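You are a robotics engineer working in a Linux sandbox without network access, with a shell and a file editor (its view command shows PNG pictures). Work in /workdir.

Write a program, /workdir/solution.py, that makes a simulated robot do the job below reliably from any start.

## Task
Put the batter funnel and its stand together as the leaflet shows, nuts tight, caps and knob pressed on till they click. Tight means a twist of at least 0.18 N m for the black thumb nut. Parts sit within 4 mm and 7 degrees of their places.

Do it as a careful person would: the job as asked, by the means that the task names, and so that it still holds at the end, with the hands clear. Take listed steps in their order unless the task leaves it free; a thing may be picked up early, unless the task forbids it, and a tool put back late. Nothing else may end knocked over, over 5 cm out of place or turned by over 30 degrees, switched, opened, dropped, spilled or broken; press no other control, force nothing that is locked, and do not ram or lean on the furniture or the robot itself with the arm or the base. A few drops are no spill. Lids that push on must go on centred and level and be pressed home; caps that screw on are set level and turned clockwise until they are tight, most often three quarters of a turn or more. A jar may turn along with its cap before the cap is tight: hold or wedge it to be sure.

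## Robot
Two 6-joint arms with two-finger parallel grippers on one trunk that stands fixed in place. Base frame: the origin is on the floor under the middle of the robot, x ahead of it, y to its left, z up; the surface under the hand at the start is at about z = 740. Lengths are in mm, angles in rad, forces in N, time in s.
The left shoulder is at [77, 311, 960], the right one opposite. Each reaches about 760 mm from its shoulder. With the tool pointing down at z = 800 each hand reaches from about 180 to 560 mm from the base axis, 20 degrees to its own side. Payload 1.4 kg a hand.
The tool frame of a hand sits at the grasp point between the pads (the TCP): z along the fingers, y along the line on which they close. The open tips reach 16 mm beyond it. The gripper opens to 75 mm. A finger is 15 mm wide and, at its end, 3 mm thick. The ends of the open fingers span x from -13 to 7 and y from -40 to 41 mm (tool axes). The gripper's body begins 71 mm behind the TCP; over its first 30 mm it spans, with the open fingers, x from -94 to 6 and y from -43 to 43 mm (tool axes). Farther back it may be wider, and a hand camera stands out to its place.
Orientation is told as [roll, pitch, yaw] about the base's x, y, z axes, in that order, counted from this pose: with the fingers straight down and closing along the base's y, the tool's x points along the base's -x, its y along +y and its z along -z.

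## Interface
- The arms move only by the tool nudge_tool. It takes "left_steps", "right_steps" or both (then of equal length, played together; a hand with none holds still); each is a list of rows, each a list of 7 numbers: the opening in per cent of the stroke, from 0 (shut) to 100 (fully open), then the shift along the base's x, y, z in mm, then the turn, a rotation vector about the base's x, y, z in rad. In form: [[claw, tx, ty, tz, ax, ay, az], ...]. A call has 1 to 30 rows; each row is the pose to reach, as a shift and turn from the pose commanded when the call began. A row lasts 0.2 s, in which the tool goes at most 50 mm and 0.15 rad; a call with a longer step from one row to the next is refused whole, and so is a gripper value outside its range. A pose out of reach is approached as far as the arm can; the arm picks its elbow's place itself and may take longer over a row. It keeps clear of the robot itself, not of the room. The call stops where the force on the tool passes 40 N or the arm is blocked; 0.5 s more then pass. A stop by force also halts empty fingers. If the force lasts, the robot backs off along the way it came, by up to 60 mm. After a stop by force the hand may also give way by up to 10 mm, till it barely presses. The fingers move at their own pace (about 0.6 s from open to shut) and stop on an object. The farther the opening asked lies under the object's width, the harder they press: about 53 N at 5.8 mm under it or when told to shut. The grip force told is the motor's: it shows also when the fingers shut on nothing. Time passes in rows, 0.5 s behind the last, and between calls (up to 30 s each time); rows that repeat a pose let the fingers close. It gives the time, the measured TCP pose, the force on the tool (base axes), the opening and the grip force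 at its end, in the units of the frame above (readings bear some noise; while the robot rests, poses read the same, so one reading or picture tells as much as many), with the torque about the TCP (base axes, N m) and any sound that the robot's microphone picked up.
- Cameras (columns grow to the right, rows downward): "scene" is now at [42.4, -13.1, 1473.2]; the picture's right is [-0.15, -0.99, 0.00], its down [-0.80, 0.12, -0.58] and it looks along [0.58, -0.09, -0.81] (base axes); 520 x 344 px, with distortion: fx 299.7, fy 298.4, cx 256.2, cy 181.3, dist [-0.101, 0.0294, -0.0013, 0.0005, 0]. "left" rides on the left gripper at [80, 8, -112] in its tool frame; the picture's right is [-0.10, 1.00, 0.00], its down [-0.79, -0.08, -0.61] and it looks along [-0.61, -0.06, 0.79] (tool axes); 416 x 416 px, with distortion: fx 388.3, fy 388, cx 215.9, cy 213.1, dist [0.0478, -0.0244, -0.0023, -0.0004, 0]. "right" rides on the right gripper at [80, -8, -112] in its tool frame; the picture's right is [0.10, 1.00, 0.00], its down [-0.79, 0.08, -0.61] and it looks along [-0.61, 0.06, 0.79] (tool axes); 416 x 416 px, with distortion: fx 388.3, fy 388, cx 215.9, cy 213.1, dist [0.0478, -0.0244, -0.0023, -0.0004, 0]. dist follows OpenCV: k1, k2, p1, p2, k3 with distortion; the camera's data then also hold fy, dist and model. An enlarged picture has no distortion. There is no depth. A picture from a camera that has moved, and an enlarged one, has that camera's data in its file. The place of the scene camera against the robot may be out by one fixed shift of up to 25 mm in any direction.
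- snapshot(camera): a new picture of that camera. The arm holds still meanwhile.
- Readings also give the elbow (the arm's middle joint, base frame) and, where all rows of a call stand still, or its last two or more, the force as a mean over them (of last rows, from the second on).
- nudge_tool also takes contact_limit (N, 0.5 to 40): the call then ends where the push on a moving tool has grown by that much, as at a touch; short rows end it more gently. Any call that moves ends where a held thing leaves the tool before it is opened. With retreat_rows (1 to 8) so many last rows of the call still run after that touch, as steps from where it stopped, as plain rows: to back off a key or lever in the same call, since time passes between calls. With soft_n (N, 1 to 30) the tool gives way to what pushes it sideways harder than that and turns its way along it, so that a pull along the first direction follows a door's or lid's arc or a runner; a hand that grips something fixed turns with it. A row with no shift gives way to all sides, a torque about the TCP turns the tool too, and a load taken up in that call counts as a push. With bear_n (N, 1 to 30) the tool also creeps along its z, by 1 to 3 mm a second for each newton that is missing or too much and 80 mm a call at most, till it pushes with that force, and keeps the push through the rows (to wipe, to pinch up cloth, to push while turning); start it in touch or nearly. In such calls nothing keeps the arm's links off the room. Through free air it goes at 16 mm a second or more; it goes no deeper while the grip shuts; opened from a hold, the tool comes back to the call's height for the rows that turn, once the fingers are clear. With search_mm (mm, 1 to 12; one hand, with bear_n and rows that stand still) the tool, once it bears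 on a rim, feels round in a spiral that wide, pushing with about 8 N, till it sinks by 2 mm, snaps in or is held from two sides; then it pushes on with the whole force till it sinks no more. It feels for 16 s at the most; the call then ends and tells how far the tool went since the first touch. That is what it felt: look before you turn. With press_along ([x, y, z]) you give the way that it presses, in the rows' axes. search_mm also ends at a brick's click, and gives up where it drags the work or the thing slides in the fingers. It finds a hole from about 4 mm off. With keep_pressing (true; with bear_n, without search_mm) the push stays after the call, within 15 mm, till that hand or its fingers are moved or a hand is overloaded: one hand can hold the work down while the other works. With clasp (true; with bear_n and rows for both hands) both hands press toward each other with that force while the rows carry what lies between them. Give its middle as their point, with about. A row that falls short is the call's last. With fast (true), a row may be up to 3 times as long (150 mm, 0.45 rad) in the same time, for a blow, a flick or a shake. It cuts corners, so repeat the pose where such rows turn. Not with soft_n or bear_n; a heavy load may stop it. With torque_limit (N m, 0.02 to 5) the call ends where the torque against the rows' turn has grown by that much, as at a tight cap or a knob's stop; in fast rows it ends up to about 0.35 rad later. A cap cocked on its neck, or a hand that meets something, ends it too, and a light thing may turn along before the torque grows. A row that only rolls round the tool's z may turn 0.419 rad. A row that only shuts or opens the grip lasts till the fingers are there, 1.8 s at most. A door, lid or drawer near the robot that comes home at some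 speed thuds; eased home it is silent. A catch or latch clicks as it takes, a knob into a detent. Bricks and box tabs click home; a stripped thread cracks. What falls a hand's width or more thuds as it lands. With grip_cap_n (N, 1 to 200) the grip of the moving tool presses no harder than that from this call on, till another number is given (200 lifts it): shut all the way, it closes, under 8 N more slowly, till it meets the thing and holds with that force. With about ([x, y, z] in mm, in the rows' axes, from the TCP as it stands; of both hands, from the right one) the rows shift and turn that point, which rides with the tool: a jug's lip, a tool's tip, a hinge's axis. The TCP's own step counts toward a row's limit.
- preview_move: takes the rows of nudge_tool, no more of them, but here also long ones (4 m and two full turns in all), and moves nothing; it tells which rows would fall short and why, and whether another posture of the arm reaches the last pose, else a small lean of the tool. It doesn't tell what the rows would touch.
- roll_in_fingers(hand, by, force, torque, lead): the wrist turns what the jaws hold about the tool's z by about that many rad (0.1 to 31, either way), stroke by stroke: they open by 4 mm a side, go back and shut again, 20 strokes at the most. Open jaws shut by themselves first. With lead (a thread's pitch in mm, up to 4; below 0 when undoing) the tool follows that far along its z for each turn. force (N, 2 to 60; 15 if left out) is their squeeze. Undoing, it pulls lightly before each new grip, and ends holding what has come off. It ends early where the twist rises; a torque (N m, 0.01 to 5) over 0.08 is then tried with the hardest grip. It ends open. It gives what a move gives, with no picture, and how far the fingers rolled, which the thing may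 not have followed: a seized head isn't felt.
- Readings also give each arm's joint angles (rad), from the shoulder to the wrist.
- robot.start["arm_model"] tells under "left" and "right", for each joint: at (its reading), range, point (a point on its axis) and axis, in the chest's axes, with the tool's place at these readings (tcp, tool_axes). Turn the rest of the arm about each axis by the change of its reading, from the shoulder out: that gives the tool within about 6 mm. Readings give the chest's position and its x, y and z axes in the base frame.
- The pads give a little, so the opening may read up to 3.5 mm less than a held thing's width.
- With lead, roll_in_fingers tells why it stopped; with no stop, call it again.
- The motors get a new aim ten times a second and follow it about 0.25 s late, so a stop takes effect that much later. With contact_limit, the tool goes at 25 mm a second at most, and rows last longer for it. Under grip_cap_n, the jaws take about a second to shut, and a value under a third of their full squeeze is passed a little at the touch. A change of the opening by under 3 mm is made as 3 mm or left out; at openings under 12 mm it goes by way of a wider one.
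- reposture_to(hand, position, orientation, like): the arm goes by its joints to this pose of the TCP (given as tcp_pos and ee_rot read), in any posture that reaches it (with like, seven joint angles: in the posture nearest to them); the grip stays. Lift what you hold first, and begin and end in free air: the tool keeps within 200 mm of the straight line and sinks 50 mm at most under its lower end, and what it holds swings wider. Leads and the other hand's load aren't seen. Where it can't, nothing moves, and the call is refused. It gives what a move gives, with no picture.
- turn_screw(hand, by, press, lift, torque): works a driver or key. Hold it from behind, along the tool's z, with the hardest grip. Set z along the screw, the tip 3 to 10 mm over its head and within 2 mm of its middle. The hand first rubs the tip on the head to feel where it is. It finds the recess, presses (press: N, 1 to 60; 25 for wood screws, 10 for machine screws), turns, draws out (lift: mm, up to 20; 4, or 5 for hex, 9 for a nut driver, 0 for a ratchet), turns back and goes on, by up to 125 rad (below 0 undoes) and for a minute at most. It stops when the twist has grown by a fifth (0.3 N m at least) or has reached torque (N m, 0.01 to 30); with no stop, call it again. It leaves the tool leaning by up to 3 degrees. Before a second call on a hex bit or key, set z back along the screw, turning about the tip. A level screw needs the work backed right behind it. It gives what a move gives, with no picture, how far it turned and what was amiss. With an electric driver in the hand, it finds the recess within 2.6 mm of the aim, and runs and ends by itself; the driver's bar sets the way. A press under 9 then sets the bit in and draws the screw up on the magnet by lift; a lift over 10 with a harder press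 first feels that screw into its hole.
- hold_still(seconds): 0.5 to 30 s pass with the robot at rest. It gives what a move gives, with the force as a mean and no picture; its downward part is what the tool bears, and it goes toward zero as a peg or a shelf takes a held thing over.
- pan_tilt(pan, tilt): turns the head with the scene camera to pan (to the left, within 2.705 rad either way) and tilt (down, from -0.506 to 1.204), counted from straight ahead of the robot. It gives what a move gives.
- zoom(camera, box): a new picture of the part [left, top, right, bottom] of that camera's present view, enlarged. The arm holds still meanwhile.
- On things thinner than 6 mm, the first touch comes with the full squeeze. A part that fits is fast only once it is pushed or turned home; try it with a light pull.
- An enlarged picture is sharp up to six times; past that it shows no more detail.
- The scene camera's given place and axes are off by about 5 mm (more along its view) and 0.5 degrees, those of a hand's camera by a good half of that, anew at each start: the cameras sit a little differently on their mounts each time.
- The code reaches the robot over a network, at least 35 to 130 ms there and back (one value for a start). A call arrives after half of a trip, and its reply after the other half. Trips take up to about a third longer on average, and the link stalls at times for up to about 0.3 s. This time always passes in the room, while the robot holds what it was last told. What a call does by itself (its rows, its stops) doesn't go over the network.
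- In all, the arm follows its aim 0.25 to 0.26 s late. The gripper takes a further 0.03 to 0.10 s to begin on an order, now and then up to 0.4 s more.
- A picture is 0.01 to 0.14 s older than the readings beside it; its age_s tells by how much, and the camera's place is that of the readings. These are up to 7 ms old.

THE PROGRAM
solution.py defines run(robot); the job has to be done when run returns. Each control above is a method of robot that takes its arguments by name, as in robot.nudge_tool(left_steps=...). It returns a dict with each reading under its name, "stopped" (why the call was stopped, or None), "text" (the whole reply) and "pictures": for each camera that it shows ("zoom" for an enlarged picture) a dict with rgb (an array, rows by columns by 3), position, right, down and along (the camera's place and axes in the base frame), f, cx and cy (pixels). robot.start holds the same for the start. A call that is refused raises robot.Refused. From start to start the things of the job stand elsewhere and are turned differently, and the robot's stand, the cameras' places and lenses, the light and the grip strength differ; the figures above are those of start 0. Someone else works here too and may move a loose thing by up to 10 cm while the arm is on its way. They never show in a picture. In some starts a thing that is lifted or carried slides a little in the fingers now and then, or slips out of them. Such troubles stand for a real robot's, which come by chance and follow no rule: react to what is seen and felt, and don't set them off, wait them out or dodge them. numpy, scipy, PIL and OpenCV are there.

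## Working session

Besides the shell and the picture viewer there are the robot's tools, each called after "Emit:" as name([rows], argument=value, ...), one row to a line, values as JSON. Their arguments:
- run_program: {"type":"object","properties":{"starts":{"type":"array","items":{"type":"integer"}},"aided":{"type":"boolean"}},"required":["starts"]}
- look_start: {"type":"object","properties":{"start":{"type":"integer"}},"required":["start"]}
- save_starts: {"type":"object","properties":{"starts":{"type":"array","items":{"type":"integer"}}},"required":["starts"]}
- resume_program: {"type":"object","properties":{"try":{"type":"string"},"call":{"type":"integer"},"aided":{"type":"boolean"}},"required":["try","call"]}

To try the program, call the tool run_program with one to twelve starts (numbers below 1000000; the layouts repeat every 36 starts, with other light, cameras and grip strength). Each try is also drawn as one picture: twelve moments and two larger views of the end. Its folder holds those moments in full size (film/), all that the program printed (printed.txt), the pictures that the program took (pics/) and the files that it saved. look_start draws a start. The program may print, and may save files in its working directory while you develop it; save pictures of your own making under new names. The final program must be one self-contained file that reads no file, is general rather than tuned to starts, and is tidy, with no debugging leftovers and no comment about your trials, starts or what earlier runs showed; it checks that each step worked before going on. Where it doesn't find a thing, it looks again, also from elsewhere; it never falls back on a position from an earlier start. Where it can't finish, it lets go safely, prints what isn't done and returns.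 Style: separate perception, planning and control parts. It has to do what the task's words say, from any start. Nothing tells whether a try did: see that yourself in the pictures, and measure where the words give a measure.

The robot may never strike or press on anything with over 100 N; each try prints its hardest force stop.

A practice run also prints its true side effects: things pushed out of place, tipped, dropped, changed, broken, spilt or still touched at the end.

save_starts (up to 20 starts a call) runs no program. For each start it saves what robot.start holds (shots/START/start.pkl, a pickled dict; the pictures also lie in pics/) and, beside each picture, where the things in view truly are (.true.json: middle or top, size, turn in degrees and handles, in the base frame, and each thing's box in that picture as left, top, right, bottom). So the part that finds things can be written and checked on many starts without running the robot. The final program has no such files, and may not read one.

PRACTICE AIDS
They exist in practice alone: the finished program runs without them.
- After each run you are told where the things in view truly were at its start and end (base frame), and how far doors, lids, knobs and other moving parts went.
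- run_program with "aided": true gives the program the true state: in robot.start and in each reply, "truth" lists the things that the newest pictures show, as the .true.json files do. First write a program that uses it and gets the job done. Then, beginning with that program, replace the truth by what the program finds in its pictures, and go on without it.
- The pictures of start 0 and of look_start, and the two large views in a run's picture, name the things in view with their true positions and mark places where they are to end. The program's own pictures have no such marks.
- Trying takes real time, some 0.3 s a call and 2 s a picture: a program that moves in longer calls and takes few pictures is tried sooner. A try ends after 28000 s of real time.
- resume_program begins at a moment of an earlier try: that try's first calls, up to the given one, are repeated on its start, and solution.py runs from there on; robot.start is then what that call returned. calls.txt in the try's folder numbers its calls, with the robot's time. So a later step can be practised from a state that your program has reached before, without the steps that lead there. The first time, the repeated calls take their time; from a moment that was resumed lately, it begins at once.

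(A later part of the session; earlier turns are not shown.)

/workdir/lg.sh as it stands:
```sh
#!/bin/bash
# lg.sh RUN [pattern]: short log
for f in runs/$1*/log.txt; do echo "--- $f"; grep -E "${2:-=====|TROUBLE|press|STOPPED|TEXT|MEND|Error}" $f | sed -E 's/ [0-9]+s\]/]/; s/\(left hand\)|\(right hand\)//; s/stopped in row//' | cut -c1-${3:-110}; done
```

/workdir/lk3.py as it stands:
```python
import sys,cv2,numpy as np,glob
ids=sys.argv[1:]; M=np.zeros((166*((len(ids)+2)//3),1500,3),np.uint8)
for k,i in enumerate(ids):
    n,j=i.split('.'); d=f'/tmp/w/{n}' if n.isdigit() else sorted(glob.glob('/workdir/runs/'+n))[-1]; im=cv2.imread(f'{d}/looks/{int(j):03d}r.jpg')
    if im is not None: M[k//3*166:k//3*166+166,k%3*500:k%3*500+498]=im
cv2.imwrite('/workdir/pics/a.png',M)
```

```bash
cd /workdir; cat src/f_finding.py
```

```text
# ======================================================================================
# Perception: finding things by their colour and outline
# ======================================================================================

FIXED = np.zeros((6, 6))
COLOURS = ("steel", "red", "yellow", "blue", "black", "coiled")
SEARCHED = (400.0, 640.0)
LEANS = (0.35, 0.7, 1.1, 1.95, 2.35, 2.75)


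def chroma(rgb):
    """Each pixel's logarithmic red and blue against its green."""
    logs = np.log(np.asarray(rgb, np.float32) + 6)
    return logs[..., [0, 2]] - logs[..., 1:2]


def colour_cast(rgb):
    """The chroma of grey in a wide view, most of which is the grey room."""
    tints = chroma(cv2.blur(np.asarray(rgb), (5, 5))).reshape(-1, 2)
    cast = np.zeros(2)
    for within in (0.3, 0.15, 0.1):
        cast = np.median(tints[np.abs(tints - cast).max(1) <= max(within, np.abs(tints - cast).max(1).min())], axis=0)
    return cast


def ripple(picture, scale):
    """The contrast of patches of stripes as fine as a spring's coils."""
    grey = np.log(cv2.GaussianBlur(picture.rgb.astype(np.float32).mean(2), (0, 0), max(0.25 * scale, 0.5)) + 6)
    small, large = (cv2.getStructuringElement(cv2.MORPH_ELLIPSE, (int(mm * scale) | 1,) * 2) for mm in (3.6, 6))
    contrast = cv2.morphologyEx(grey, cv2.MORPH_CLOSE, small) - cv2.morphologyEx(grey, cv2.MORPH_OPEN, small)
    return cv2.morphologyEx(cv2.GaussianBlur(contrast, (0, 0), 0.7 * scale), cv2.MORPH_OPEN, large)


def colour_map(picture, cast, colour):
    """How much each pixel looks like a part of this colour, from -1 to 1."""
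    if colour == "coiled":
        contrast = ripple(picture, picture.scale_at(picture.on_level(picture.size / 2, BOARD_Z)[0]))
        return np.clip((contrast - np.median(contrast) - 0.12) / 0.08, -1, 1)
    rgb = cv2.GaussianBlur(picture.rgb, (0, 0), 0.8)
    red, blue = np.moveaxis(chroma(rgb) - cast, -1, 0)
    shade = np.log(rgb.max(2) + 6.0)
    shade = np.percentile(shade, 80) - shade
    likeness = {"red": (red - 0.48) / 0.15,
                "blue": (blue - red - 0.45) / 0.2,
                "yellow": (-blue - 0.78) / 0.15,
                "brass": (-blue - 0.52) / 0.15,
                "black": np.minimum((shade - 0.5 + 1.5 * np.minimum(blue + 0.1, 0)) / 0.2, (0.35 - np.maximum(red, blue)) / 0.1),
                "steel": (0.25 - np.hypot(red, blue)) / 0.1}[colour]
    return np.clip(likeness, -1, 1).astype(np.float32)


def find_board(picture):
    """The pose of the board's middle that best explains the wood colour in a picture, or None."""
    cell = 5.0
    x, y = np.meshgrid(np.arange(50, 950, cell), np.arange(-900, 900, cell), indexing="ij")
    u = picture.project(np.stack([x, y, np.full_like(x, BOARD_Z)], -1)).astype(np.float32)
    tint = chroma(cv2.GaussianBlur(picture.rgb, (0, 0), 1.0)) @ np.float32([1, -1])
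    wood = cv2.remap(np.float32(tint - np.median(tint) > 0.35), u, None, cv2.INTER_LINEAR)
    cells = np.stack(np.meshgrid(np.arange(-260, 261, cell), np.arange(-500, 501, cell), indexing="ij"), -1)
    best = (0.45, None)
    for yaw in np.radians(np.arange(-12, 13, 2)):
        local = cells @ turning(EZ, yaw)[:2, :2]
        plate = (local > PLATE.low[:2]).all(-1) & (local < PLATE.high[:2]).all(-1)
        template = np.float32((np.abs(local) < BOARD_HALF).all(-1) & ~plate)
        _, score, _, (column, row) = cv2.minMaxLoc(cv2.matchTemplate(wood, template, cv2.TM_CCOEFF_NORMED))
        if score > best[0]:
            best = (score, pose(turning(EZ, yaw), [x[row, column] + 260, y[row, column] + 500, 0]))
    return best[1]


def peaks(values, apart, least):
    """The highest local peaks of a map, as (value, [row, column])."""
    at = np.argwhere((values == cv2.dilate(values, np.ones((int(apart) | 1,) * 2))) & (values > least))
    return sorted(zip(values[tuple(at.T)], at), key=lambda peak: -peak[0])[:8]


def values_at(maps, layer, u):
    where = np.rint(u).astype(int)
    return maps[layer, np.clip(where[..., 1], 0, maps.shape[1] - 1), np.clip(where[..., 0], 0, maps.shape[2] - 1)]


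def respun(picture, T, blockers):
    """The funnel's pose spun about its axis to where its ears show, if that is plainly elsewhere; else None."""
    poses, scale = T @ pose(turning(EZ, np.arange(0, np.pi, 0.04))), picture.scale_at(T[:3, 3])
    shrink, worths = int(np.clip(2 ** np.round(np.log2(scale)), 1, 8)), []
    for spun in poses:
        rows = visible_edges(picture, Solid(FUNNEL, at=spun), blockers, 2 * scale)
        u, normals, _ = edge_geometry(picture, spun, rows[np.hypot(*rows[:, :2].T) > FUNNEL.high[0] + 1])
        worths.append((values_at(picture.edge_maps(shrink), directions(normals), (u + 0.5) / shrink - 0.5) - 0.1).sum())
    trace('respun', worths[0], max(worths), np.argmax(worths), np.median(worths))  #DEV
    return poses[np.argmax(worths)] if max(worths) > max(0, worths[-1], *worths[:2]) + 12 else None


def depths(body, eye, ends):
    back = inverse(body.T)
    return body.shape.meets(apply(back, eye), apply(back, ends))


def misfit(errors):
    return np.log1p((errors * errors).sum(-1) / 150)


class Canvas:
    """A coarse cut-out of a picture round a point, against which drawings of a part are checked."""

    LIGHTS = unit([(0, 0, 1), (1, 0, 0.8), (-1, 0, 0.8), (0, 1, 0.8), (0, -1, 0.8)])

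    def __init__(self, scene, picture, cast, kind, point, radius):
        scale = picture.scale_at(point)
        step = max(min(kind.size / 50, 1.6) * scale, 1.0)
        steps = np.arange(-radius * scale, radius * scale, step)
        self.u = picture.project(point) + np.stack(np.meshgrid(steps, steps), -1).reshape(-1, 2)
        self.side, self.grain, self.part_size = len(steps), step / scale, kind.size
        layers = np.dstack([picture.tones, colour_map(picture, cast, kind.colour), colour_map(picture, cast, "brass")])
        layers = cv2.GaussianBlur(layers, (0, 0), 0.5 * step)[tuple(np.clip(np.rint(self.u), 0, picture.size - 1).astype(int).T[::-1])]
        self.colour, self.brass = layers[:, 3], layers[:, 4]
        self.tones = 25 * layers[:, [3, 3, 3]] if kind.colour == "coiled" else layers[:, :3]
        self.eye = picture.T[:3, 3]
        self.ends = self.eye + 2000 * picture.rays(self.u)
        floors = np.array([depths(body, self.eye, self.ends) for body in (scene.table, scene.board, scene.plate)])
        self.depth = np.minimum(floors.min(0), 1)
        self.X = self.eye + self.depth[:, None] * (self.ends - self.eye)
        free = (self.depth < 1) & (self.u > 0).all(1) & (self.u < picture.size - 1).all(1)
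        free[free] = unhidden(self.X[free], self.eye, scene.coverings())
        self.free = self.blurred(free, 1.2 / self.grain)[:, 0] > 0.95
        faces = 2 * floors.argmin(0) + (np.abs(self.X[:, 2:] - [TABLE_Z, BOARD_Z, PLATE_Z]).min(1) < 1)
        self.backdrop = np.zeros_like(self.tones)
        for face in np.unique(faces):
            shown = (faces == face) & self.free & (self.colour < 0)
            self.backdrop[faces == face] = np.median(self.tones[shown if shown.any() else faces == face], axis=0)

    def blurred(self, layers, sigma=0.8):
        return cv2.GaussianBlur(np.float32(layers).reshape(self.side, self.side, -1), (0, 0), sigma).reshape(len(layers), -1)

    def compare(self, kind, T):
        """Draw the part, lit and coloured as suits the picture best.

        Returns how much misfit that removes (for each square mm), and how well the part's colours lie inside
        its silhouette and not outside (from -1 to 1).
        """
        shape, back = kind.shape, inverse(T)
        depth = depths(Solid(shape, at=T), self.eye, self.ends)
        shown = depth < self.depth
        X = apply(back, self.eye + depth[shown, None] * (self.ends[shown] - self.eye))
        normals, insert = shape.normals(X), np.hypot(X[:, :1], X[:, 1:2]) < kind.insert
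        lit = np.stack([np.ones(len(X))] + [np.sqrt(np.maximum(normals @ way, 0)) * ~shape.blocks(X + 0.3 * normals, X + 300 * way)
                                            for way in self.LIGHTS @ T[:3, :3]], 1)
        layers = np.zeros((len(shown), 9))
        layers[shown, :8] = np.c_[lit * ~insert, lit[:, :2] * insert]
        near = ~shown & (np.linalg.norm(self.X - apply(T, shape.middle), axis=1) < kind.size / 2 + 15)
        layers[near, 8] = np.exp(-np.maximum(shape.distance(apply(back, self.X[near])), 0) / 3)
        layers = self.blurred(layers)
        used = self.free & (layers[:, [0, 6, 8]].sum(1) > 0.03)
        A, wanted = layers[used], (self.tones - self.blurred(self.backdrop * ~shown[:, None]))[used]
        before = after = misfit((self.tones - self.blurred(self.backdrop))[used])
        weights = np.ones(len(A))
        for _ in range(3):
            B = A.T * weights
            after = misfit(wanted - A @ np.linalg.solve(B @ A + 0.05 * np.eye(9), B @ wanted))
            weights = np.exp(-after)
        self.last = (layers, used, A @ np.linalg.solve(B @ A + 0.05 * np.eye(9), B @ wanted), shown)  #DEV
        cover = self.blurred(np.isfinite(depth), 2.5 / self.grain)[:, 0]
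        inside, beside = self.free & shown & (cover > 0.55), self.free & (cover > 0.02) & (cover < 0.15)
        suits = np.where(layers[:, 6] > 0.5, self.brass, self.colour)[inside].sum() / (inside.sum() + 30)
        return (before - after).sum() * self.grain ** 2, (suits - self.colour[beside].sum() / (beside.sum() + 30)) / 2


@dataclass
class Guess:
    """A pose that a part may have, how far off it may be, and how likely it is beforehand (over 1: seen there before).

    Once rated, it has a fitted pose and a merit against other guesses, and is sure or not.
    """

    T: np.ndarray
    shift: tuple
    turn: tuple
    odds: float = 1.0
    fitted: np.ndarray = None
    merit: float = 0.0
    sure: bool = False
    search: object = None

    def adopt(self):
        """If the guess is sure, and there is room and a part left for it, believe that the part lies so."""
        search = self.search
        part = self.sure and (search.part if search.part.state == "missing" else search.scene.missing(search.kind))
        if part and search.scene.has_room(part, self.T):
            part.state = "loose" if search.fit(self, part).accept(0.35) else "missing"
        return bool(part) and part.state == "loose"


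class Search:
    """A picture in which a part is looked for. What known things cover says nothing for or against it."""

    def __init__(self, scene, eye, picture, part):
        self.scene, self.picture, self.part, self.kind = scene, picture, part, part.kind
        self.eye = picture.T[:3, 3]
        grid = np.stack(np.meshgrid(*[np.arange(1.5, n, 4) for n in picture.size]), -1)
        X = picture.on_level(grid.reshape(-1, 2), BOARD_Z)
        free = (picture.depth(X) > 0) & (X[:, 0] > TABLE_EDGE) & (np.abs(X[:, :2]) < SEARCHED).all(1)
        free[free] = unhidden(X[free], self.eye, scene.coverings())
        free = cv2.erode(np.float32(free).reshape(grid.shape[:2]), np.ones((3, 3)))
        self.free = cv2.resize(free, None, fx=4, fy=4)[:picture.size[1], :picture.size[0]]
        self.colours = colour_map(picture, eye.cast, self.kind.colour) * self.free

    def patches(self):
        """Points, each with its weight, where the picture shows a patch of the part's colour and size."""
        picture, kind = self.picture, self.kind
        evidence, least = np.maximum(self.colours, 0), 0.05 if kind.large else 0.15
        sigma = min(kind.size / 3.5 * picture.scale_at(picture.on_level(picture.size / 2, BOARD_Z)[0]), 70)
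        height = max(kind.half_height(turning(EY, rest.tilt)) for rest in kind.rests)
        return [(weight, picture.on_level(at[::-1], BOARD_Z + height)[0])
                for weight, at in peaks(cv2.GaussianBlur(evidence, (0, 0), sigma), 2 * sigma, least)]

    def unexplained_edges(self, shrink, scale):
        """The picture's edge maps without the edges of known things."""
        picture, clear = self.picture, self.free.copy()
        for body in (self.scene.table, self.scene.board, self.scene.plate):
            for u in picture.project(apply(body.T, visible_edges(picture, body, [], 4)[:, :3])):
                cv2.circle(clear, np.int32(u), int(4 * scale), 0, -1)
        maps = picture.edge_maps(shrink)
        return (maps - maps.mean(0)) * cv2.resize(clear, maps.shape[:0:-1], interpolation=cv2.INTER_AREA)

    def outlines(self, rest):
        """Points, each with its weight, where the picture shows edges like those of the part in this rest."""
        picture, kind = self.picture, self.kind
        middle = picture.on_level(picture.size / 2, BOARD_Z + kind.half_height(turning(EY, rest.tilt)))[0]
        scale = picture.scale_at(middle)
        shrink = int(np.clip(2 ** np.round(np.log2(2.5 * scale)), 1, 8))
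        steps = np.arange(-170, 171, 4.0)
        shifts = np.stack(np.meshgrid(steps, steps, [0.0]), -1).reshape(-1, 1, 3)
        maps, worth = np.pad(self.unexplained_edges(shrink, scale), ((0, 0), (1, 1), (1, 1))), np.zeros(len(shifts))
        for R in kind.orientations(rest.tilt, 0.16, spins=[0.0]):
            T = kind.centred(R, middle)
            rows = visible_edges(picture, Solid(kind.shape, at=T), [], kind.size * scale / 12)
            if len(rows) >= 12:
                u, ways = picture.project(apply(T, rows[:, :3]) + shifts), directions(edge_geometry(picture, T, rows)[1])
                edges = values_at(maps, ways, (u + 0.5) / shrink + 0.5)
                worth = np.maximum(worth, np.average(edges, 1, np.bincount(ways)[ways] ** -0.5))
        worth *= middle[0] + shifts[:, 0, 0] > TABLE_EDGE
        found = peaks(np.float32(worth).reshape(len(steps), -1), 20, 0.06)
        return [(weight, middle + [*steps[at[::-1]], 0]) for weight, at in found]

    def on_sight_line(self, point, z):
        return self.eye + (point - self.eye) * (z - self.eye[2]) / (point[2] - self.eye[2])

    def outline(self, T):
        """The edge samples of the part in a pose: their pixels and normals, and which of them bound its silhouette."""
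        picture, shape = self.picture, self.kind.shape
        spacing = max(self.kind.size * picture.scale_at(apply(T, shape.middle)) / 25, 3)
        rows = visible_edges(picture, Solid(shape, at=T), [], spacing)
        u, normals, _ = edge_geometry(picture, T, rows)
        eye, beside = apply(inverse(T), self.eye), rows[:, :3] + 1.5 * rows[:, 6:9]
        return u, normals, (rows[:, 9] > 0) & ~shape.blocks(2 * beside - eye, eye)

    def slide(self, R, point, reach):
        """The best match of the part's edges, with these axes, near a point's sight line: its worth and middle."""
        point = self.on_sight_line(point, self.scene.floor_at(point) + self.kind.half_height(R))
        (u, normals, bounds), scale = self.outline(self.kind.centred(R, point)), self.picture.scale_at(point)
        if bounds.sum() < 12:
            return -np.inf, point
        shrink = int(np.clip(2 ** np.round(np.log2(scale * np.clip(self.kind.size / 25, 0.9, 3.5))), 1, 8))
        steps = np.arange(-int(reach * scale / shrink), int(reach * scale / shrink) + 1) * shrink
        shifts = np.stack(np.meshgrid(steps, steps), -1).reshape(-1, 1, 2)
        edges = values_at(self.picture.edge_maps(shrink), directions(normals), (u + shifts + 0.5) / shrink - 0.5)
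        inside, outside = (values_at(self.colours[None], 0, (u + side * (1.3 * scale + 1) * normals)[bounds] + shifts)
                           for side in (-1, 1))
        worth = edges.mean(1) + 0.2 * (inside - outside).mean(1) * (self.kind.colour != "steel")
        best = worth.argmax()
        return worth[best], self.picture.on_level(self.picture.project(point) + shifts[best, 0], point[2])[0]

    def level_guesses(self, R, point):
        kind, guesses = self.kind, []
        for floor in (PLATE_Z, BOARD_Z, TABLE_Z):
            middle = self.on_sight_line(point, floor + kind.half_height(R))
            if floor in self.scene.floor_at(middle + 2.5 * np.array([EX, -EX, EY, -EY])):
                askew = kind.large and kind.half_height(R) < 60
                doubts = ((5, 5, 4), (0.05, 0.05, 0.08)) if askew else ((2.5, 2.5, 0.6), (0.015, 0.015, 0.2))
                guesses.append(Guess(kind.centred(R, middle), *doubts, 1.0 if R[2, 2] > 0.9 else 0.96))
        return guesses

    def leaning_guesses(self, R, point):
        """The pose with these axes that has one side on a step and the other on the floor below, if there is one."""
        skin = (self.kind.shape.skin - self.kind.shape.middle) @ R.T
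        middles = np.array([self.on_sight_line(point, z + self.kind.half_height(R)) for z in (TABLE_Z, BOARD_Z)])
        floors = self.scene.floor_at(middles[:, None] + skin)
        gaps = np.where(floors > floors.min(1, keepdims=True), middles[:, None, 2] + skin[:, 2] - floors, np.inf).min(1)
        fits = (np.abs(gaps) < 4.5) & (floors.min(1) == (TABLE_Z, BOARD_Z))
        return [Guess(self.kind.centred(R, middle), (1.5, 1.5, 1.5), (0.14, 0.14, 0.2), 0.93) for middle in middles[fits]]

    def guesses(self, point, reach):
        """The likeliest poses of a part that shows near this point."""
        kind, step = self.kind, np.clip(16 / self.kind.size, 0.1, 0.4)
        around = point + (kind.size / 2 + 18) * np.array([EX, -EX, EY, -EY])
        families = [([rest.tilt], self.level_guesses, 8 if kind.turns else 3) for rest in kind.rests]
        if not kind.large and np.ptp(self.scene.floor_at(around)) > 0:
            families.append((LEANS, self.leaning_guesses, 4))
        guesses = []
        for tilts, settle, count in families:
            slid = [(*self.slide(R, point, reach), R) for tilt in tilts for R in kind.orientations(tilt, step)]
            slid = sorted((s for s in slid if s[0] > 0.1), key=lambda s: -s[0])
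            taken = []
            for _, middle, R in slid[:30]:
                if len(taken) < count and all(self.differ(R, other) for other in taken) and settle(R, middle):
                    taken.append(R)
                    guesses += settle(R, middle)
        return guesses

    def differ(self, A, B):
        return ((A @ self.kind.symmetries[:, :3, :3]) * B).sum((1, 2)).max() < 1 + 2 * np.cos(0.28)

    def fit(self, guess, part):
        part.lay(guess.T, guess.shift, guess.turn)
        return match(self.picture, [part], self.scene.blockers())

    def weakest_side(self, T):
        """The share of edges found on that side of the part's silhouette where it is least."""
        u, normals, bounds = self.outline(T)
        hits = edge_hits(*self.picture.nearest_edges(u, normals, 2.5), self.picture.scale_at(T[:3, 3]))
        angles = np.arange(8) * np.pi / 4
        sides = (normals @ [np.cos(angles), np.sin(angles)] > 0.7).T & bounds & (values_at(self.free[None], 0, u) > 0)
        return min((hits[side].mean() for side in sides if side.sum() >= 3), default=1.0)

    def share_in_view(self, T, fit):
        shape, eye = self.kind.shape, apply(inverse(T), self.eye)
        rows = shape.edges(eye, 2.0)
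        return fit.length / (2.0 * (~shape.blocks(rows[:, :3] + 0.25 * rows[:, 6:9], eye)).sum())

    def crisp_length(self, T):
        """How much more of the part's edges in a pose shows crisply than dimly (mm)."""
        picture, scale = self.picture, self.picture.scale_at(T[:3, 3])
        rows = visible_edges(picture, Solid(self.kind.shape, at=T), self.scene.blockers(), 4)
        steps = picture.steps_across(*edge_geometry(picture, T, rows)[:2], 0.6 * scale) if len(rows) else np.zeros(0)
        return (steps / (steps + 15) - 0.4).sum() * 4 / scale

    def rate(self, guess, canvas):
        """Fit the part's edges from a guess on, and tell how well that explains the picture.

        Bare steel mirrors its surroundings, so only its edges count. From close by, a part's finer edges count too.
        """
        fit, belief, picture, kind = self.fit(guess, self.part), self.part.belief, self.picture, self.kind
        saved = belief.save()
        belief.restore(saved, fit.change)
        T = picture.T @ inverse(picture.camera.T) @ self.part.T
        belief.restore(saved)
        self.part.state, guess.search, seen_before = "missing", self, guess.odds > 1
        if fit.length < min(1.2 * kind.size, 50 if seen_before else np.inf) or not self.scene.has_room(self.part, T):
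            return guess
        guess.fitted = T
        if kind.colour == "steel":
            guess.merit = fit.score * guess.odds
            guess.sure = fit.score > 0.45 if seen_before else self.share_in_view(T, fit) > 0.55 and (
                fit.score > 0.75 or fit.score > 0.55 and self.weakest_side(T) > 0.25)
            guess.notes = (fit.score, self.weakest_side(T), self.share_in_view(T, fit))  #DEV
            return guess
        gain, colour = canvas.compare(kind, T)
        if picture.camera is self.scene.rig.head:
            guess.merit = gain * guess.odds * (1 + 0.2 * fit.score) * (1 + 0.3 * colour)
        else:
            edges = 2 * self.crisp_length(T) / canvas.part_size + 4 * fit.score
            guess.merit = gain + canvas.part_size ** 2 * (edges + 4 * colour + 7 * (guess.odds - 1))
        plain = colour > 0.45 and (kind.large or colour + 0.15 * gain / kind.size ** 2 > 0.8)
        guess.sure = fit.score > 0.4 and plain or seen_before and fit.score + colour > 1.1
        guess.notes = (fit.score, colour, gain / kind.size ** 2)  #DEV
        return guess
```

```bash
cd /workdir; ./lg.sh 051_start33 'MISSING|TROUBLE|spring' 200 | tail -32; ./lg.sh 051_start34 'MISSING|TROUBLE|spring' 200 | head -30; grep CHECKPOINT runs/051_start*/log.txt | grep -E "end|_t" | tail -0; for s in 31 35 54 55 63 64 65; do tail -40 runs/051_start$s/log.txt | grep "CHECKPOINT end"; done
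```

```text
--- runs/051_start33/log.txt
[50] ident 31 head spring OK [ 151.7 -254.2  765. ] [ing 0 e0.75 c0.84 g1.61 m1570] [ing 90 e0.77 c0.85 g1.59 m1497]
[71] MISSING []
[722] ===== spring
[724] look 303 head 0.63 s1.9 spring:0.63/17/1.9
[725] plan spring right 7.1 40.0 27.8 1 True [ 150.3 -253.3  764.9] 0.0
[728] ident 305 r spring OK [ 168.9 -257.7  753.9] [ing 1 e0.75 c0.78 g1.09 m6070] [ing 90 e0.63 c0.78 g1.36 m5589]
[730] look 307 head 0.00 s0.0 spring:0.00/0/0.0
[731] plan spring right 7.15 39.0 27.8 1 True [ 168.5 -257.7  753.4] 1.0
[735] ident 309 r spring no [ 153.4 -256.8  758.9] [ing 90 e0.54 c0.17 g0.02 m1923] [ing 1 e0.36 c0.44 g0.00 m897.7]
[735] TROUBLE spring it isn't where it was seen
[759] ident 317 head spring OK [ 150.2 -253.2  765. ] [ing 0 e0.76 c0.88 g1.83 m1803] [ing 90 e0.78 c0.91 g1.88 m1797]
[762] ident 318 r spring no [ 297.8 -295.   748.1] [ing 90 e0.51 c-0.06 g0.05 m1935] [ing 90 e0.41 c0.10 g0.03 m1663]
[779] ident 319 r spring no [209.6 -71.2 747. ] [ing 90 e0.60 c0.16 g0.37 m3759] [ing 90 e0.65 c0.18 g0.23 m2894]
[803] TROUBLE spring it is nowhere to be seen
[827] ident 327 head spring OK [ 150.3 -253.2  765.1] [ing 0 e0.76 c0.90 g1.88 m1860] [ing 90 e0.75 c0.92 g1.95 m1859]
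[830] ident 328 r spring no [ 298.1 -294.9  748.2] [ing 90 e0.51 c-0.07 g0.07 m1922] [ing 90 e0.39 c0.07 g0.04 m1608]
[847] ident 329 r spring no [209.7 -70.9 747. ] [ing 90 e0.62 c0.17 g0.39 m3771] [ing 0 e0.44 c0.05 g0.21 m2606]
[871] TROUBLE spring it is nowhere to be seen
[895] ident 337 head spring OK [ 150.2 -253.3  765. ] [ing 0 e0.80 c0.88 g1.81 m1796] [ing 90 e0.77 c0.90 g1.86 m1771]
[914] ident 338 r spring no [209.9 -71.5 747.1] [ing 90 e0.62 c0.09 g0.40 m3670] [ing 1 e0.43 c0.28 g0.38 m3120]
[938] TROUBLE spring it is nowhere to be seen
core.Trouble: the spring can't be fitted
--- runs/051_start34/log.txt
[48] ident 29 head spring OK [ 192.4 -259.4  746.9] [ing 90 e0.61 c0.88 g1.27 m1171] [ing 0 e0.53 c0.03 g0.06 m41.86]
[69] MISSING []
[74] TROUBLE cap it isn't where it was seen
[88] look 54 head 0.66 s0.9 spring:0.66/67/0.8
[118] ident 68 r spring OK [ 192.1 -260.9  747.2] [ing 96 e0.73 c0.93 g1.02 m6286] [ing 90 e0.48 c0.68 g0.52 m2855]
[118] TROUBLE spring no hand can bring it to its place
[118] TROUBLE spring no hand can bring it to its place
[120] ident 69 r spring OK [ 193.9 -261.6  746.9] [ing 90 e0.70 c0.92 g1.17 m5733] [ing 1 e0.52 c0.12 g0.10 m1965]
[120] TROUBLE spring no hand can bring it to its place
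[120] TROUBLE spring no hand can bring it to its place
[503] look 242 head 0.63 s1.7 spring:0.63/67/2.1
[705] ===== spring
[707] look 308 head 0.00 s0.0 spring:0.00/0/0.0
[708] plan spring right 23.7 15.0 19.8 0.6 False [ 193.  -259.5  746.9] 89.0
[710] ident 310 r spring OK [ 196.4 -261.2  747.9] [ing 87 e0.73 c0.90 g1.30 m5793] [ing 0 e0.53 c0.59 g0.79 m3617]
[712] look 312 head 0.60 s2.6 spring:0.60/67/3.3
[717] ident 314 r spring OK [ 195.5 -260.5  745.2] [ing 88 e0.76 c0.74 g1.07 m4699] [ing 1 e0.58 c0.58 g0.18 m2886]
[719] look 316 head 0.63 s0.7 spring:0.63/67/0.6
[720] TROUBLE spring no hand can bring it to its place
[722] look 319 head 0.66 s0.6 spring:0.66/67/0.2
[725] ident 321 r spring OK [ 194.8 -262.3  744.8] [ing 88 e0.64 c0.76 g1.20 m4088] [ing 89 e0.62 c0.51 g0.36 m2259]
[727] look 323 head 0.75 s1.7 spring:0.75/67/1.8
[728] TROUBLE spring no hand can bring it to its place
[730] look 326 head 0.76 s0.8 spring:0.76/67/0.7
[733] ident 328 r spring OK [ 195.2 -263.2  743.5] [ing 88 e0.63 c0.72 g1.10 m3429] [ing 0 e0.59 c0.59 g0.22 m2650]
[757] ident 336 head spring OK [ 192.  -258.3  746.9] [ing 91 e0.73 c0.86 g1.20 m1119] [ing 0 e0.59 c0.04 g0.05 m39.77]
[757] plan spring right 22.37 15.0 19.8 0.6 False [ 192.  -258.3  746.9] 91.0
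[759] ident 337 r spring OK [ 194.4 -257.6  746.4] [ing 90 e0.65 c0.89 g1.46 m5796] [ing 1 e0.50 c0.59 g0.94 m3482]
[761] look 339 head 0.64 s1.7 spring:0.64/67/2.0
[1054 1376s] CHECKPOINT end real 2753 cpu 149
[1105 1463s] CHECKPOINT end real 3068 cpu 160
[1243 1622s] CHECKPOINT end real 3241 cpu 213
[1731 1966s] CHECKPOINT end real 3755 cpu 205
[1121 1525s] CHECKPOINT end real 3084 cpu 176
[1226 1495s] CHECKPOINT end real 3092 cpu 163
[1377 1770s] CHECKPOINT end real 3440 cpu 248
```

```bash
cd /workdir; cat lk.py; cat lk3.py; ls runs/051_start32/looks | sed -n '300,420p' | tr '\n' ' '; grep -n -i "spring" src/b_shapes.py
```

```text
"""lk.py size RUN:ids RUN:ids ...   (old form: RUN ids size)"""
import sys,glob,cv2,numpy as np
a=sys.argv[1:]
if not a[0].isdigit(): a=[a[2] if len(a)>2 else '300',a[0]+':'+a[1]]
size=int(a[0]); files=[]
for g in a[1:]:
    r,ids=g.split(':'); d=sorted(glob.glob('/workdir/runs/'+r.replace('.','_start')))[-1]
    for x in ids.split(','):
        if x.endswith('r'): files.append(f'{d}/looks/{int(x[:-1]):03d}r.jpg')
        else: files+=[f'{d}/looks/{i:03d}.jpg' for i in range(int(x.split('-')[0]),int(x.split('-')[-1])+1)]
cols=min(len(files),1500//size)
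M=np.zeros((size*((len(files)+cols-1)//cols),size*cols,3),np.uint8)
for k,f in enumerate(files):
    im=cv2.imread(f)
    if im is None: continue
    im=cv2.resize(im,(size,size*im.shape[0]//im.shape[1]),interpolation=cv2.INTER_AREA); M[k//cols*size:k//cols*size+im.shape[0],k%cols*size:k%cols*size+size]=im
cv2.imwrite('/workdir/pics/a.png',M)
import sys,cv2,numpy as np,glob
ids=sys.argv[1:]; M=np.zeros((166*((len(ids)+2)//3),1500,3),np.uint8)
    n,j=i.split('.'); d=f'/tmp/w/{n}' if n.isdigit() else sorted(glob.glob('/workdir/runs/'+n))[-1]; im=cv2.imread(f'{d}/looks/{int(j):03d}r.jpg')
    if im is not None: M[k//3*166:k//3*166+166,k%3*500:k%3*500+498]=im
cv2.imwrite('/workdir/pics/a.png',M)
191.fit 191.jpg 192.fit 192.jpg 193.fit 193.jpg 194.fit 194.jpg 195.fit 195.jpg 196.jpg 197.jpg 198.jpg 199.jpg 200.jpg 201.jpg 202.jpg 202.pkl 203.fit 203.jpg 204.fit 204.jpg 205.fit 205.jpg 206.fit 206.jpg 207.fit 207.jpg 208.fit 208.jpg 209.fit 209.jpg 210.fit 210.jpg 211.fit 211.jpg 212.fit 212.jpg 213.fit 213.jpg 214.jpg 215.jpg 216.jpg 217.jpg 218.jpg 219.jpg 219.pkl 219r.jpg 220.fit 220.jpg 221.fit 221.jpg 222.fit 222.jpg 223.fit 223.jpg 224.fit 224.jpg 225.fit 225.jpg 226.fit 226.jpg 227.fit 227.jpg 228.fit 228.jpg 229.fit 229.jpg 230.fit 230.jpg 231.jpg 232.jpg 233.jpg 234.jpg 235.jpg 236.jpg 237.jpg 238.jpg 238.pkl 238r.jpg 239.fit 239.jpg 240.fit 240.jpg 241.fit 241.jpg 242.fit 242.jpg 243.fit 243.jpg 244.fit 244.jpg 245.fit 245.jpg 246.fit 246.jpg 247.fit 247.jpg 248.jpg 249.jpg 250.jpg 251.jpg 252.jpg 253.jpg 254.jpg 254.pkl 254r.jpg 255.fit 255.jpg 256.fit 256.jpg 257.fit 257.jpg 258.fit 258.jpg 259.fit 259.jpg 260.fit 260.jpg 261.fit 261.jpg 48:SPRING = lathed(tube(5.5, 6.9, 0, 26))
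208:    Kind("spring", SPRING, "coiled", across(13.8, 17), [Rest(0, 0.2), Rest(LYING, 0.4)], flips=True, squeeze=15.0),
259:    Place("spring", "spring", "valve rod", (0, 0, COLLAR_TOP), 161 - COLLAR_TOP, pitch=0.7),
```

```bash
cd /workdir; python3 lk.py 300 051.32:31,313,317,321,330,331,339,340,351,319 && cp pics/a.png pics/b.png; python3 lk.py 300 051.33:31,305,309,317,318; grep -E "real" runs/051_start31/log.txt | head -5; ls -la --time-style=full-iso runs/051_start*/ck/*_p.pkl | awk '{print $7,$9}'
```

```text
[72 118s] CHECKPOINT p real 441 cpu 68
[72 118s] CHECKPOINT 0 real 445 cpu 69
[116 155s] CHECKPOINT 1 real 517 cpu 75
[169 204s] CHECKPOINT 2 real 590 cpu 81
[217 249s] CHECKPOINT 3 real 648 cpu 87
14:55:07.103407361 runs/051_start30/ck/0147_p.pkl
14:51:35.151398422 runs/051_start31/ck/0072_p.pkl
14:52:58.798844810 runs/051_start32/ck/0074_p.pkl
14:50:25.187395471 runs/051_start33/ck/0071_p.pkl
14:49:33.759675274 runs/051_start34/ck/0069_p.pkl
14:52:37.019947782 runs/051_start35/ck/0073_p.pkl
14:54:10.937821537 runs/051_start54/ck/0098_p.pkl
14:52:08.015751177 runs/051_start55/ck/0078_p.pkl
14:49:26.279392986 runs/051_start57/ck/0066_p.pkl
14:52:59.291362792 runs/051_start63/ck/0073_p.pkl
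14:51:00.911396977 runs/051_start64/ck/0079_p.pkl
14:53:43.888259340 runs/051_start65/ck/0085_p.pkl
```

View /workdir/pics/b.png

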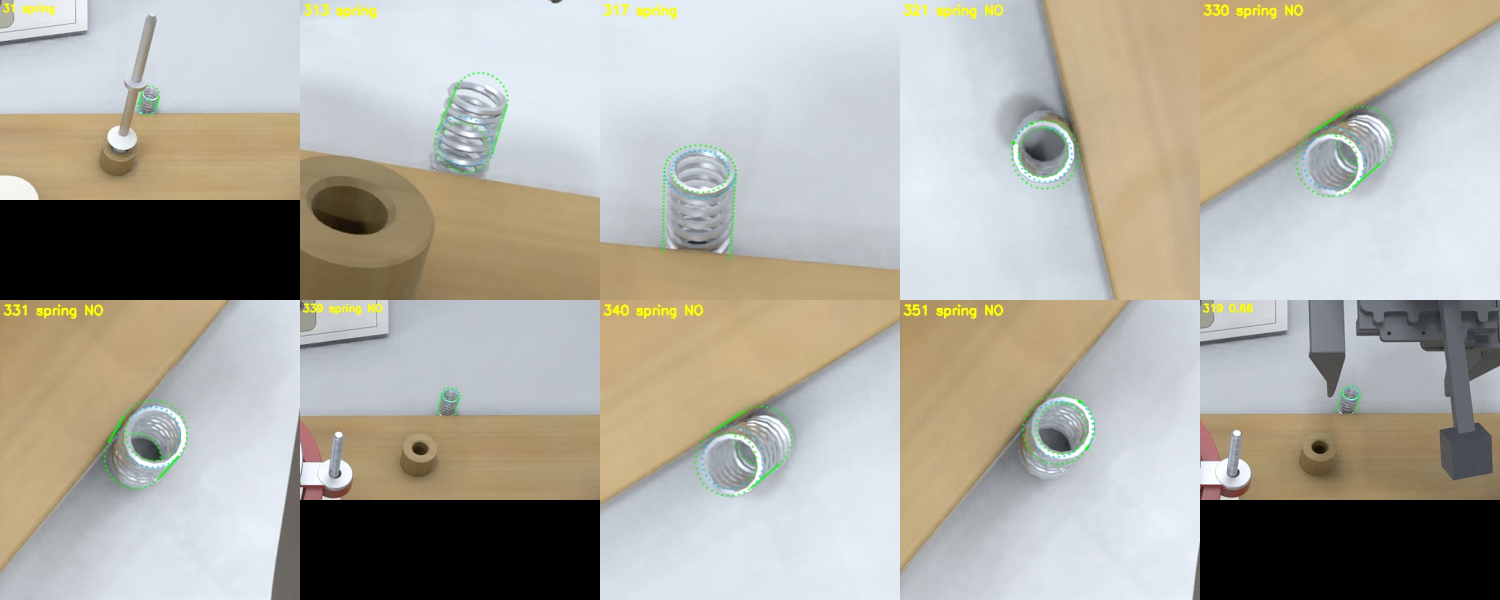

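View /workdir/pics/a.png

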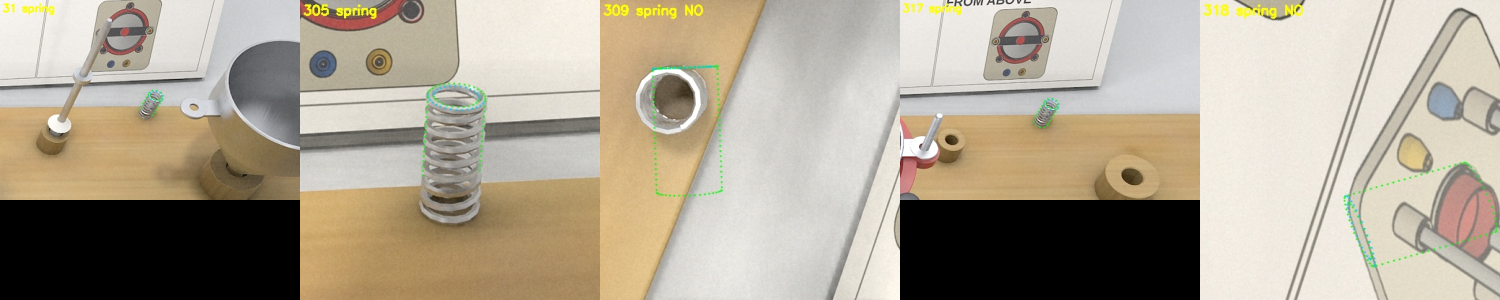

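```bash
cd /workdir; grep -n "===== carrier ring" -A60 runs/051_start57/log.txt | cut -c1-170 | grep -v "steer" | head -56; grep -E "verify|TROUBLE|plan" runs/051_start57/log.txt | cut -c1-150 | head -40
```

```text
236:[332 318s] ===== carrier ring
237-[333 318s] look 157 head 0.95 s1.9 PLATE:0.95/339/0.5 BOARD:0.00/6/0.0
238-[334 318s] look 158 head 0.00 s0.0 carrier ring:0.00/0/0.0
239-[335 318s] look 159 head 0.00 s0.0 funnel:0.00/0/0.0
240-[336 318s] look 160 head 0.98 s0.1 valve rod:0.98/129/0.1
241-[337 318s] look 161 head 0.00 s0.0 bridge:0.00/0/0.0
242-[337 318s] plan carrier ring left 7.24 30.0 26 1 True [-21.1 309.9 785.6] 0.0
243-[339 324s] ident 162 l carrier ring OK [-22.8 311.6 786.3] [ing 0 e0.87 c0.86 g0.13 m1.77e+05]
245-[343 327s] look 163 l 0.76 s2.5 carrier ring:0.76/615/1.2
248-[347 331s] grip 11.9 55.7
249-[349 332s] look 164 l 0.84 s1.3 carrier ring:0.84/569/3.6
250-[352 340s] look 165 r 0.97 s1.1 PLATE:0.97/79/2.3
251-[353 340s] look 166 l 0.86 s2.8 carrier ring:0.85/565/0.4 PLATE:0.96/91/2.0 leg:0.00/0/1.7 leg:0.82/27/1.7 leg:0.62/16/1.9
252-[354 340s] look 167 r 0.84 s2.4 carrier ring:0.85/703/0.6 PLATE:0.97/90/0.4 leg:0.86/87/0.6 leg:0.62/79/0.3 leg:0.74/92/0.7
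254-[359 343s] look 168 l 0.80 s4.7 carrier ring:0.84/568/0.1 PLATE:0.74/97/2.6 leg:0.00/0/2.5 leg:0.62/30/2.0 leg:0.18/15/2.3
255-[360 343s] look 169 r 0.79 s2.6 carrier ring:0.78/719/1.2 PLATE:0.98/89/0.3 leg:0.89/88/0.4 leg:0.67/82/0.4 leg:0.72/90/0.3
257-[366 349s] entered [ 1.5  3.1 10.7  0. ]
258-[368 350s] look 170 l 0.81 s2.6 carrier ring:0.83/544/0.3 PLATE:0.91/67/0.8 leg:0.00/0/0.8 leg:0.53/52/0.7 leg:0.67/12/1.2
259-[369 350s] look 171 r 0.87 s4.4 carrier ring:0.88/725/1.3 PLATE:1.00/89/0.5 leg:0.76/67/1.0 leg:0.65/60/0.7 leg:0.83/59/0.9
260-[369 350s] down [ 1.1 -0.6  1.   0. ] [1.6, -1.3, 5.2]
261-[373 354s] look 172 l 0.83 s3.0 carrier ring:0.81/564/1.3 PLATE:1.00/66/1.0 leg:0.00/0/1.1 leg:0.80/20/1.1 leg:0.87/39/0.6
262-[374 354s] look 173 r 0.84 s5.2 carrier ring:0.84/819/2.3 PLATE:0.99/86/0.3 leg:0.67/70/1.0 leg:0.85/71/0.6 leg:0.76/60/0.7
263-[374 354s] verify carrier ring [ 0.4 -0.7  0.8  0. ]
264-[374 354s] CHECKPOINT 7 real 761 cpu 77
265-[374 354s] ===== cap on the far leg
266-[375 354s] look 174 head 0.89 s0.8 PLATE:0.87/483/0.2 BOARD:0.97/76/0.0
267-[376 354s] look 175 head 0.90 s0.1 cap:0.90/51/0.1
268-[377 354s] look 176 head 1.00 s0.2 cap:1.00/51/0.0
269-[378 354s] look 177 head 0.00 s0.0 cap:0.00/0/0.0
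270-[379 354s] look 178 head 0.90 s0.3 funnel:0.90/100/0.4
271-[380 354s] look 179 head 0.98 s0.2 valve rod:0.98/198/0.2
272-[381 354s] look 180 head 0.98 s0.4 bridge:0.98/389/0.2
273-[381 354s] plan cap right 20.33 80.0 32.0 1 True [-140.4  276.9  758.9] 0.0
274-[385 371s] ident 181 r cap no [-141.7  278.3  759.5] [cap 1 e0.99 c0.05 g0.00 m2005] [cap 91 e0.69 c-0.04 g0.00 m1158]
275-[385 371s] CHECKPOINT t real 784 cpu 83
276-[385 371s] TROUBLE cap on the far leg it isn't where it was seen
277-[386 371s] look 182 head 0.93 s0.5 PLATE:0.91/327/0.1 BOARD:1.00/109/0.1
278-[387 371s] look 183 head 0.00 s0.0 cap:0.00/0/0.0
279-[388 371s] look 184 head 1.00 s0.2 cap:1.00/40/0.0
280-[389 371s] look 185 head 0.73 s0.4 funnel:0.73/440/0.7
281-[390 371s] look 186 head 0.98 s0.1 valve rod:0.98/198/0.2
282-[391 371s] look 187 head 0.94 s0.1 bridge:0.94/385/0.0
283-[392 371s] look 188 head 0.92 s0.4 PLATE:0.89/327/0.1 BOARD:1.00/109/0.0
284-[393 371s] look 189 head 0.00 s0.0 cap:0.00/0/0.0
285-[394 371s] look 190 head 1.00 s0.2 cap:1.00/40/0.0
286-[395 371s] look 191 head 0.75 s0.3 funnel:0.75/436/0.4
287-[396 371s] look 192 head 0.98 s0.1 valve rod:0.98/198/0.2
288-[397 371s] look 193 head 1.00 s0.6 spring:0.00/5/0.6
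289-[398 371s] look 194 head 0.96 s0.1 bridge:0.96/387/0.1
290-[399 371s] look 195 head 0.73 s0.5 thumb nut:0.73/186/0.2
291-[400 371s] look 196 head 0.74 s0.2 thumb nut:0.74/182/0.1
292-[401 371s] look 197 head 0.92 s0.5 knob:0.92/49/0.3
293-[417 371s] ident 198 head cap no
294-[418 371s] ident 199 head cap OK [-140.4  276.8  758.8] [cap 0 e0.97 c0.90 g2.27 m1089] [cap 90 e0.75 c0.90 g2.10 m931.2]
295-[422 390s] ident 200 l cap OK [-142.8  274.1  759. ] [cap 3 e0.98 c0.88 g3.03 m4174] [cap 180 e0.76 c0.88 g2.63 m3361]
296-[423 390s] ident 201 l cap no [-169.1  368.3  748.9] [cap 89 e0.70 c0.16 g0.57 m1174] [cap 90 e0.49 c0.17 g0.58 m516.6]
[75 85s] plan wide nozzle right 8.65 0.0 36.0 1 True [-139.7 -149.5  763.2] 0.0
[109 120s] verify wide nozzle [-0.3  0.2  1.1  0. ]
[118 120s] plan narrow nozzle right 8.65 10.0 36.0 1 True [-156.6 -253.9  763.2] 0.0
[154 155s] verify narrow nozzle [0.5 0.1 1.2 0. ]
[163 155s] plan drip cup right 7.41 44.0 69.0 1 True [-169.7   80.2  763.8] 28.0
[200 199s] verify drip cup [-0.2  3.4  0.4  0. ]
[208 199s] plan leg left 6.41 50.0 26 1 True [126.7 327.4 827.6] 0.0
[251 245s] verify far leg [1.7 2.1 2.2 0. ]
[258 245s] plan leg left 6.15 40.0 26 1 True [126.6 385.5 827.6] 0.0
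[294 281s] verify left leg [-0.1  0.2  0.3  0. ]
[300 281s] plan leg left 6.15 40.0 26 1 True [126.4 269.3 827.5] 0.0
[332 318s] verify right leg [0.2 1.8 1.7 0. ]
[337 318s] plan carrier ring left 7.24 30.0 26 1 True [-21.1 309.9 785.6] 0.0
[374 354s] verify carrier ring [ 0.4 -0.7  0.8  0. ]
[381 354s] plan cap right 20.33 80.0 32.0 1 True [-140.4  276.9  758.9] 0.0
[385 371s] TROUBLE cap on the far leg it isn't where it was seen
[423 390s] plan cap right 20.15 78.0 32.0 1 True [-142.7  274.5  758.9] 2.0
[425 394s] TROUBLE cap on the far leg it isn't where it was seen
[465 419s] plan cap right 20.25 78.0 32.0 1 True [-142.7  274.3  758.9] 2.0
[508 480s] verify cap on the far leg [-4.9  4.5  4.4  0. ]
[508 480s] TROUBLE cap on the far leg it doesn't sit right
[517 501s] verify cap on the far leg [-1.5  1.9 -0.7  0.1]
[517 501s] TROUBLE cap on the far leg no hand has room to press on it
[525 519s] verify cap on the far leg [-6.9  4.6  2.5  0.1]
[532 519s] plan cap right 30.13 52.0 32.0 1 False [ 68.4   4.9 918.6] 8.0
[535 533s] TROUBLE cap on the far leg it isn't where it was seen
[573 540s] plan cap right 22.26 81.0 32.0 1 True [-101.4  194.8  758.8] 1.0
[583 554s] plan cap right 27.76 69.0 32.0 1 False [-143.6  204.9  759.1] 2.0
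[617 603s] plan cap right 18.93 8.0 32.0 1 True [ -99.  -181.7  760.7] 88.0
[668 653s] TROUBLE cap on the far leg a pose is out of reach
[685 670s] plan cap right 19.5 8.0 32.0 1 True [-104.4 -184.1  760.5] 88.0
[755 731s] TROUBLE cap on the far leg a pose is out of reach
[787 761s] verify cap on the far leg [ -1.7 -17.9  -0.7   0.2]
[787 761s] TROUBLE cap on the far leg it doesn't sit right
```

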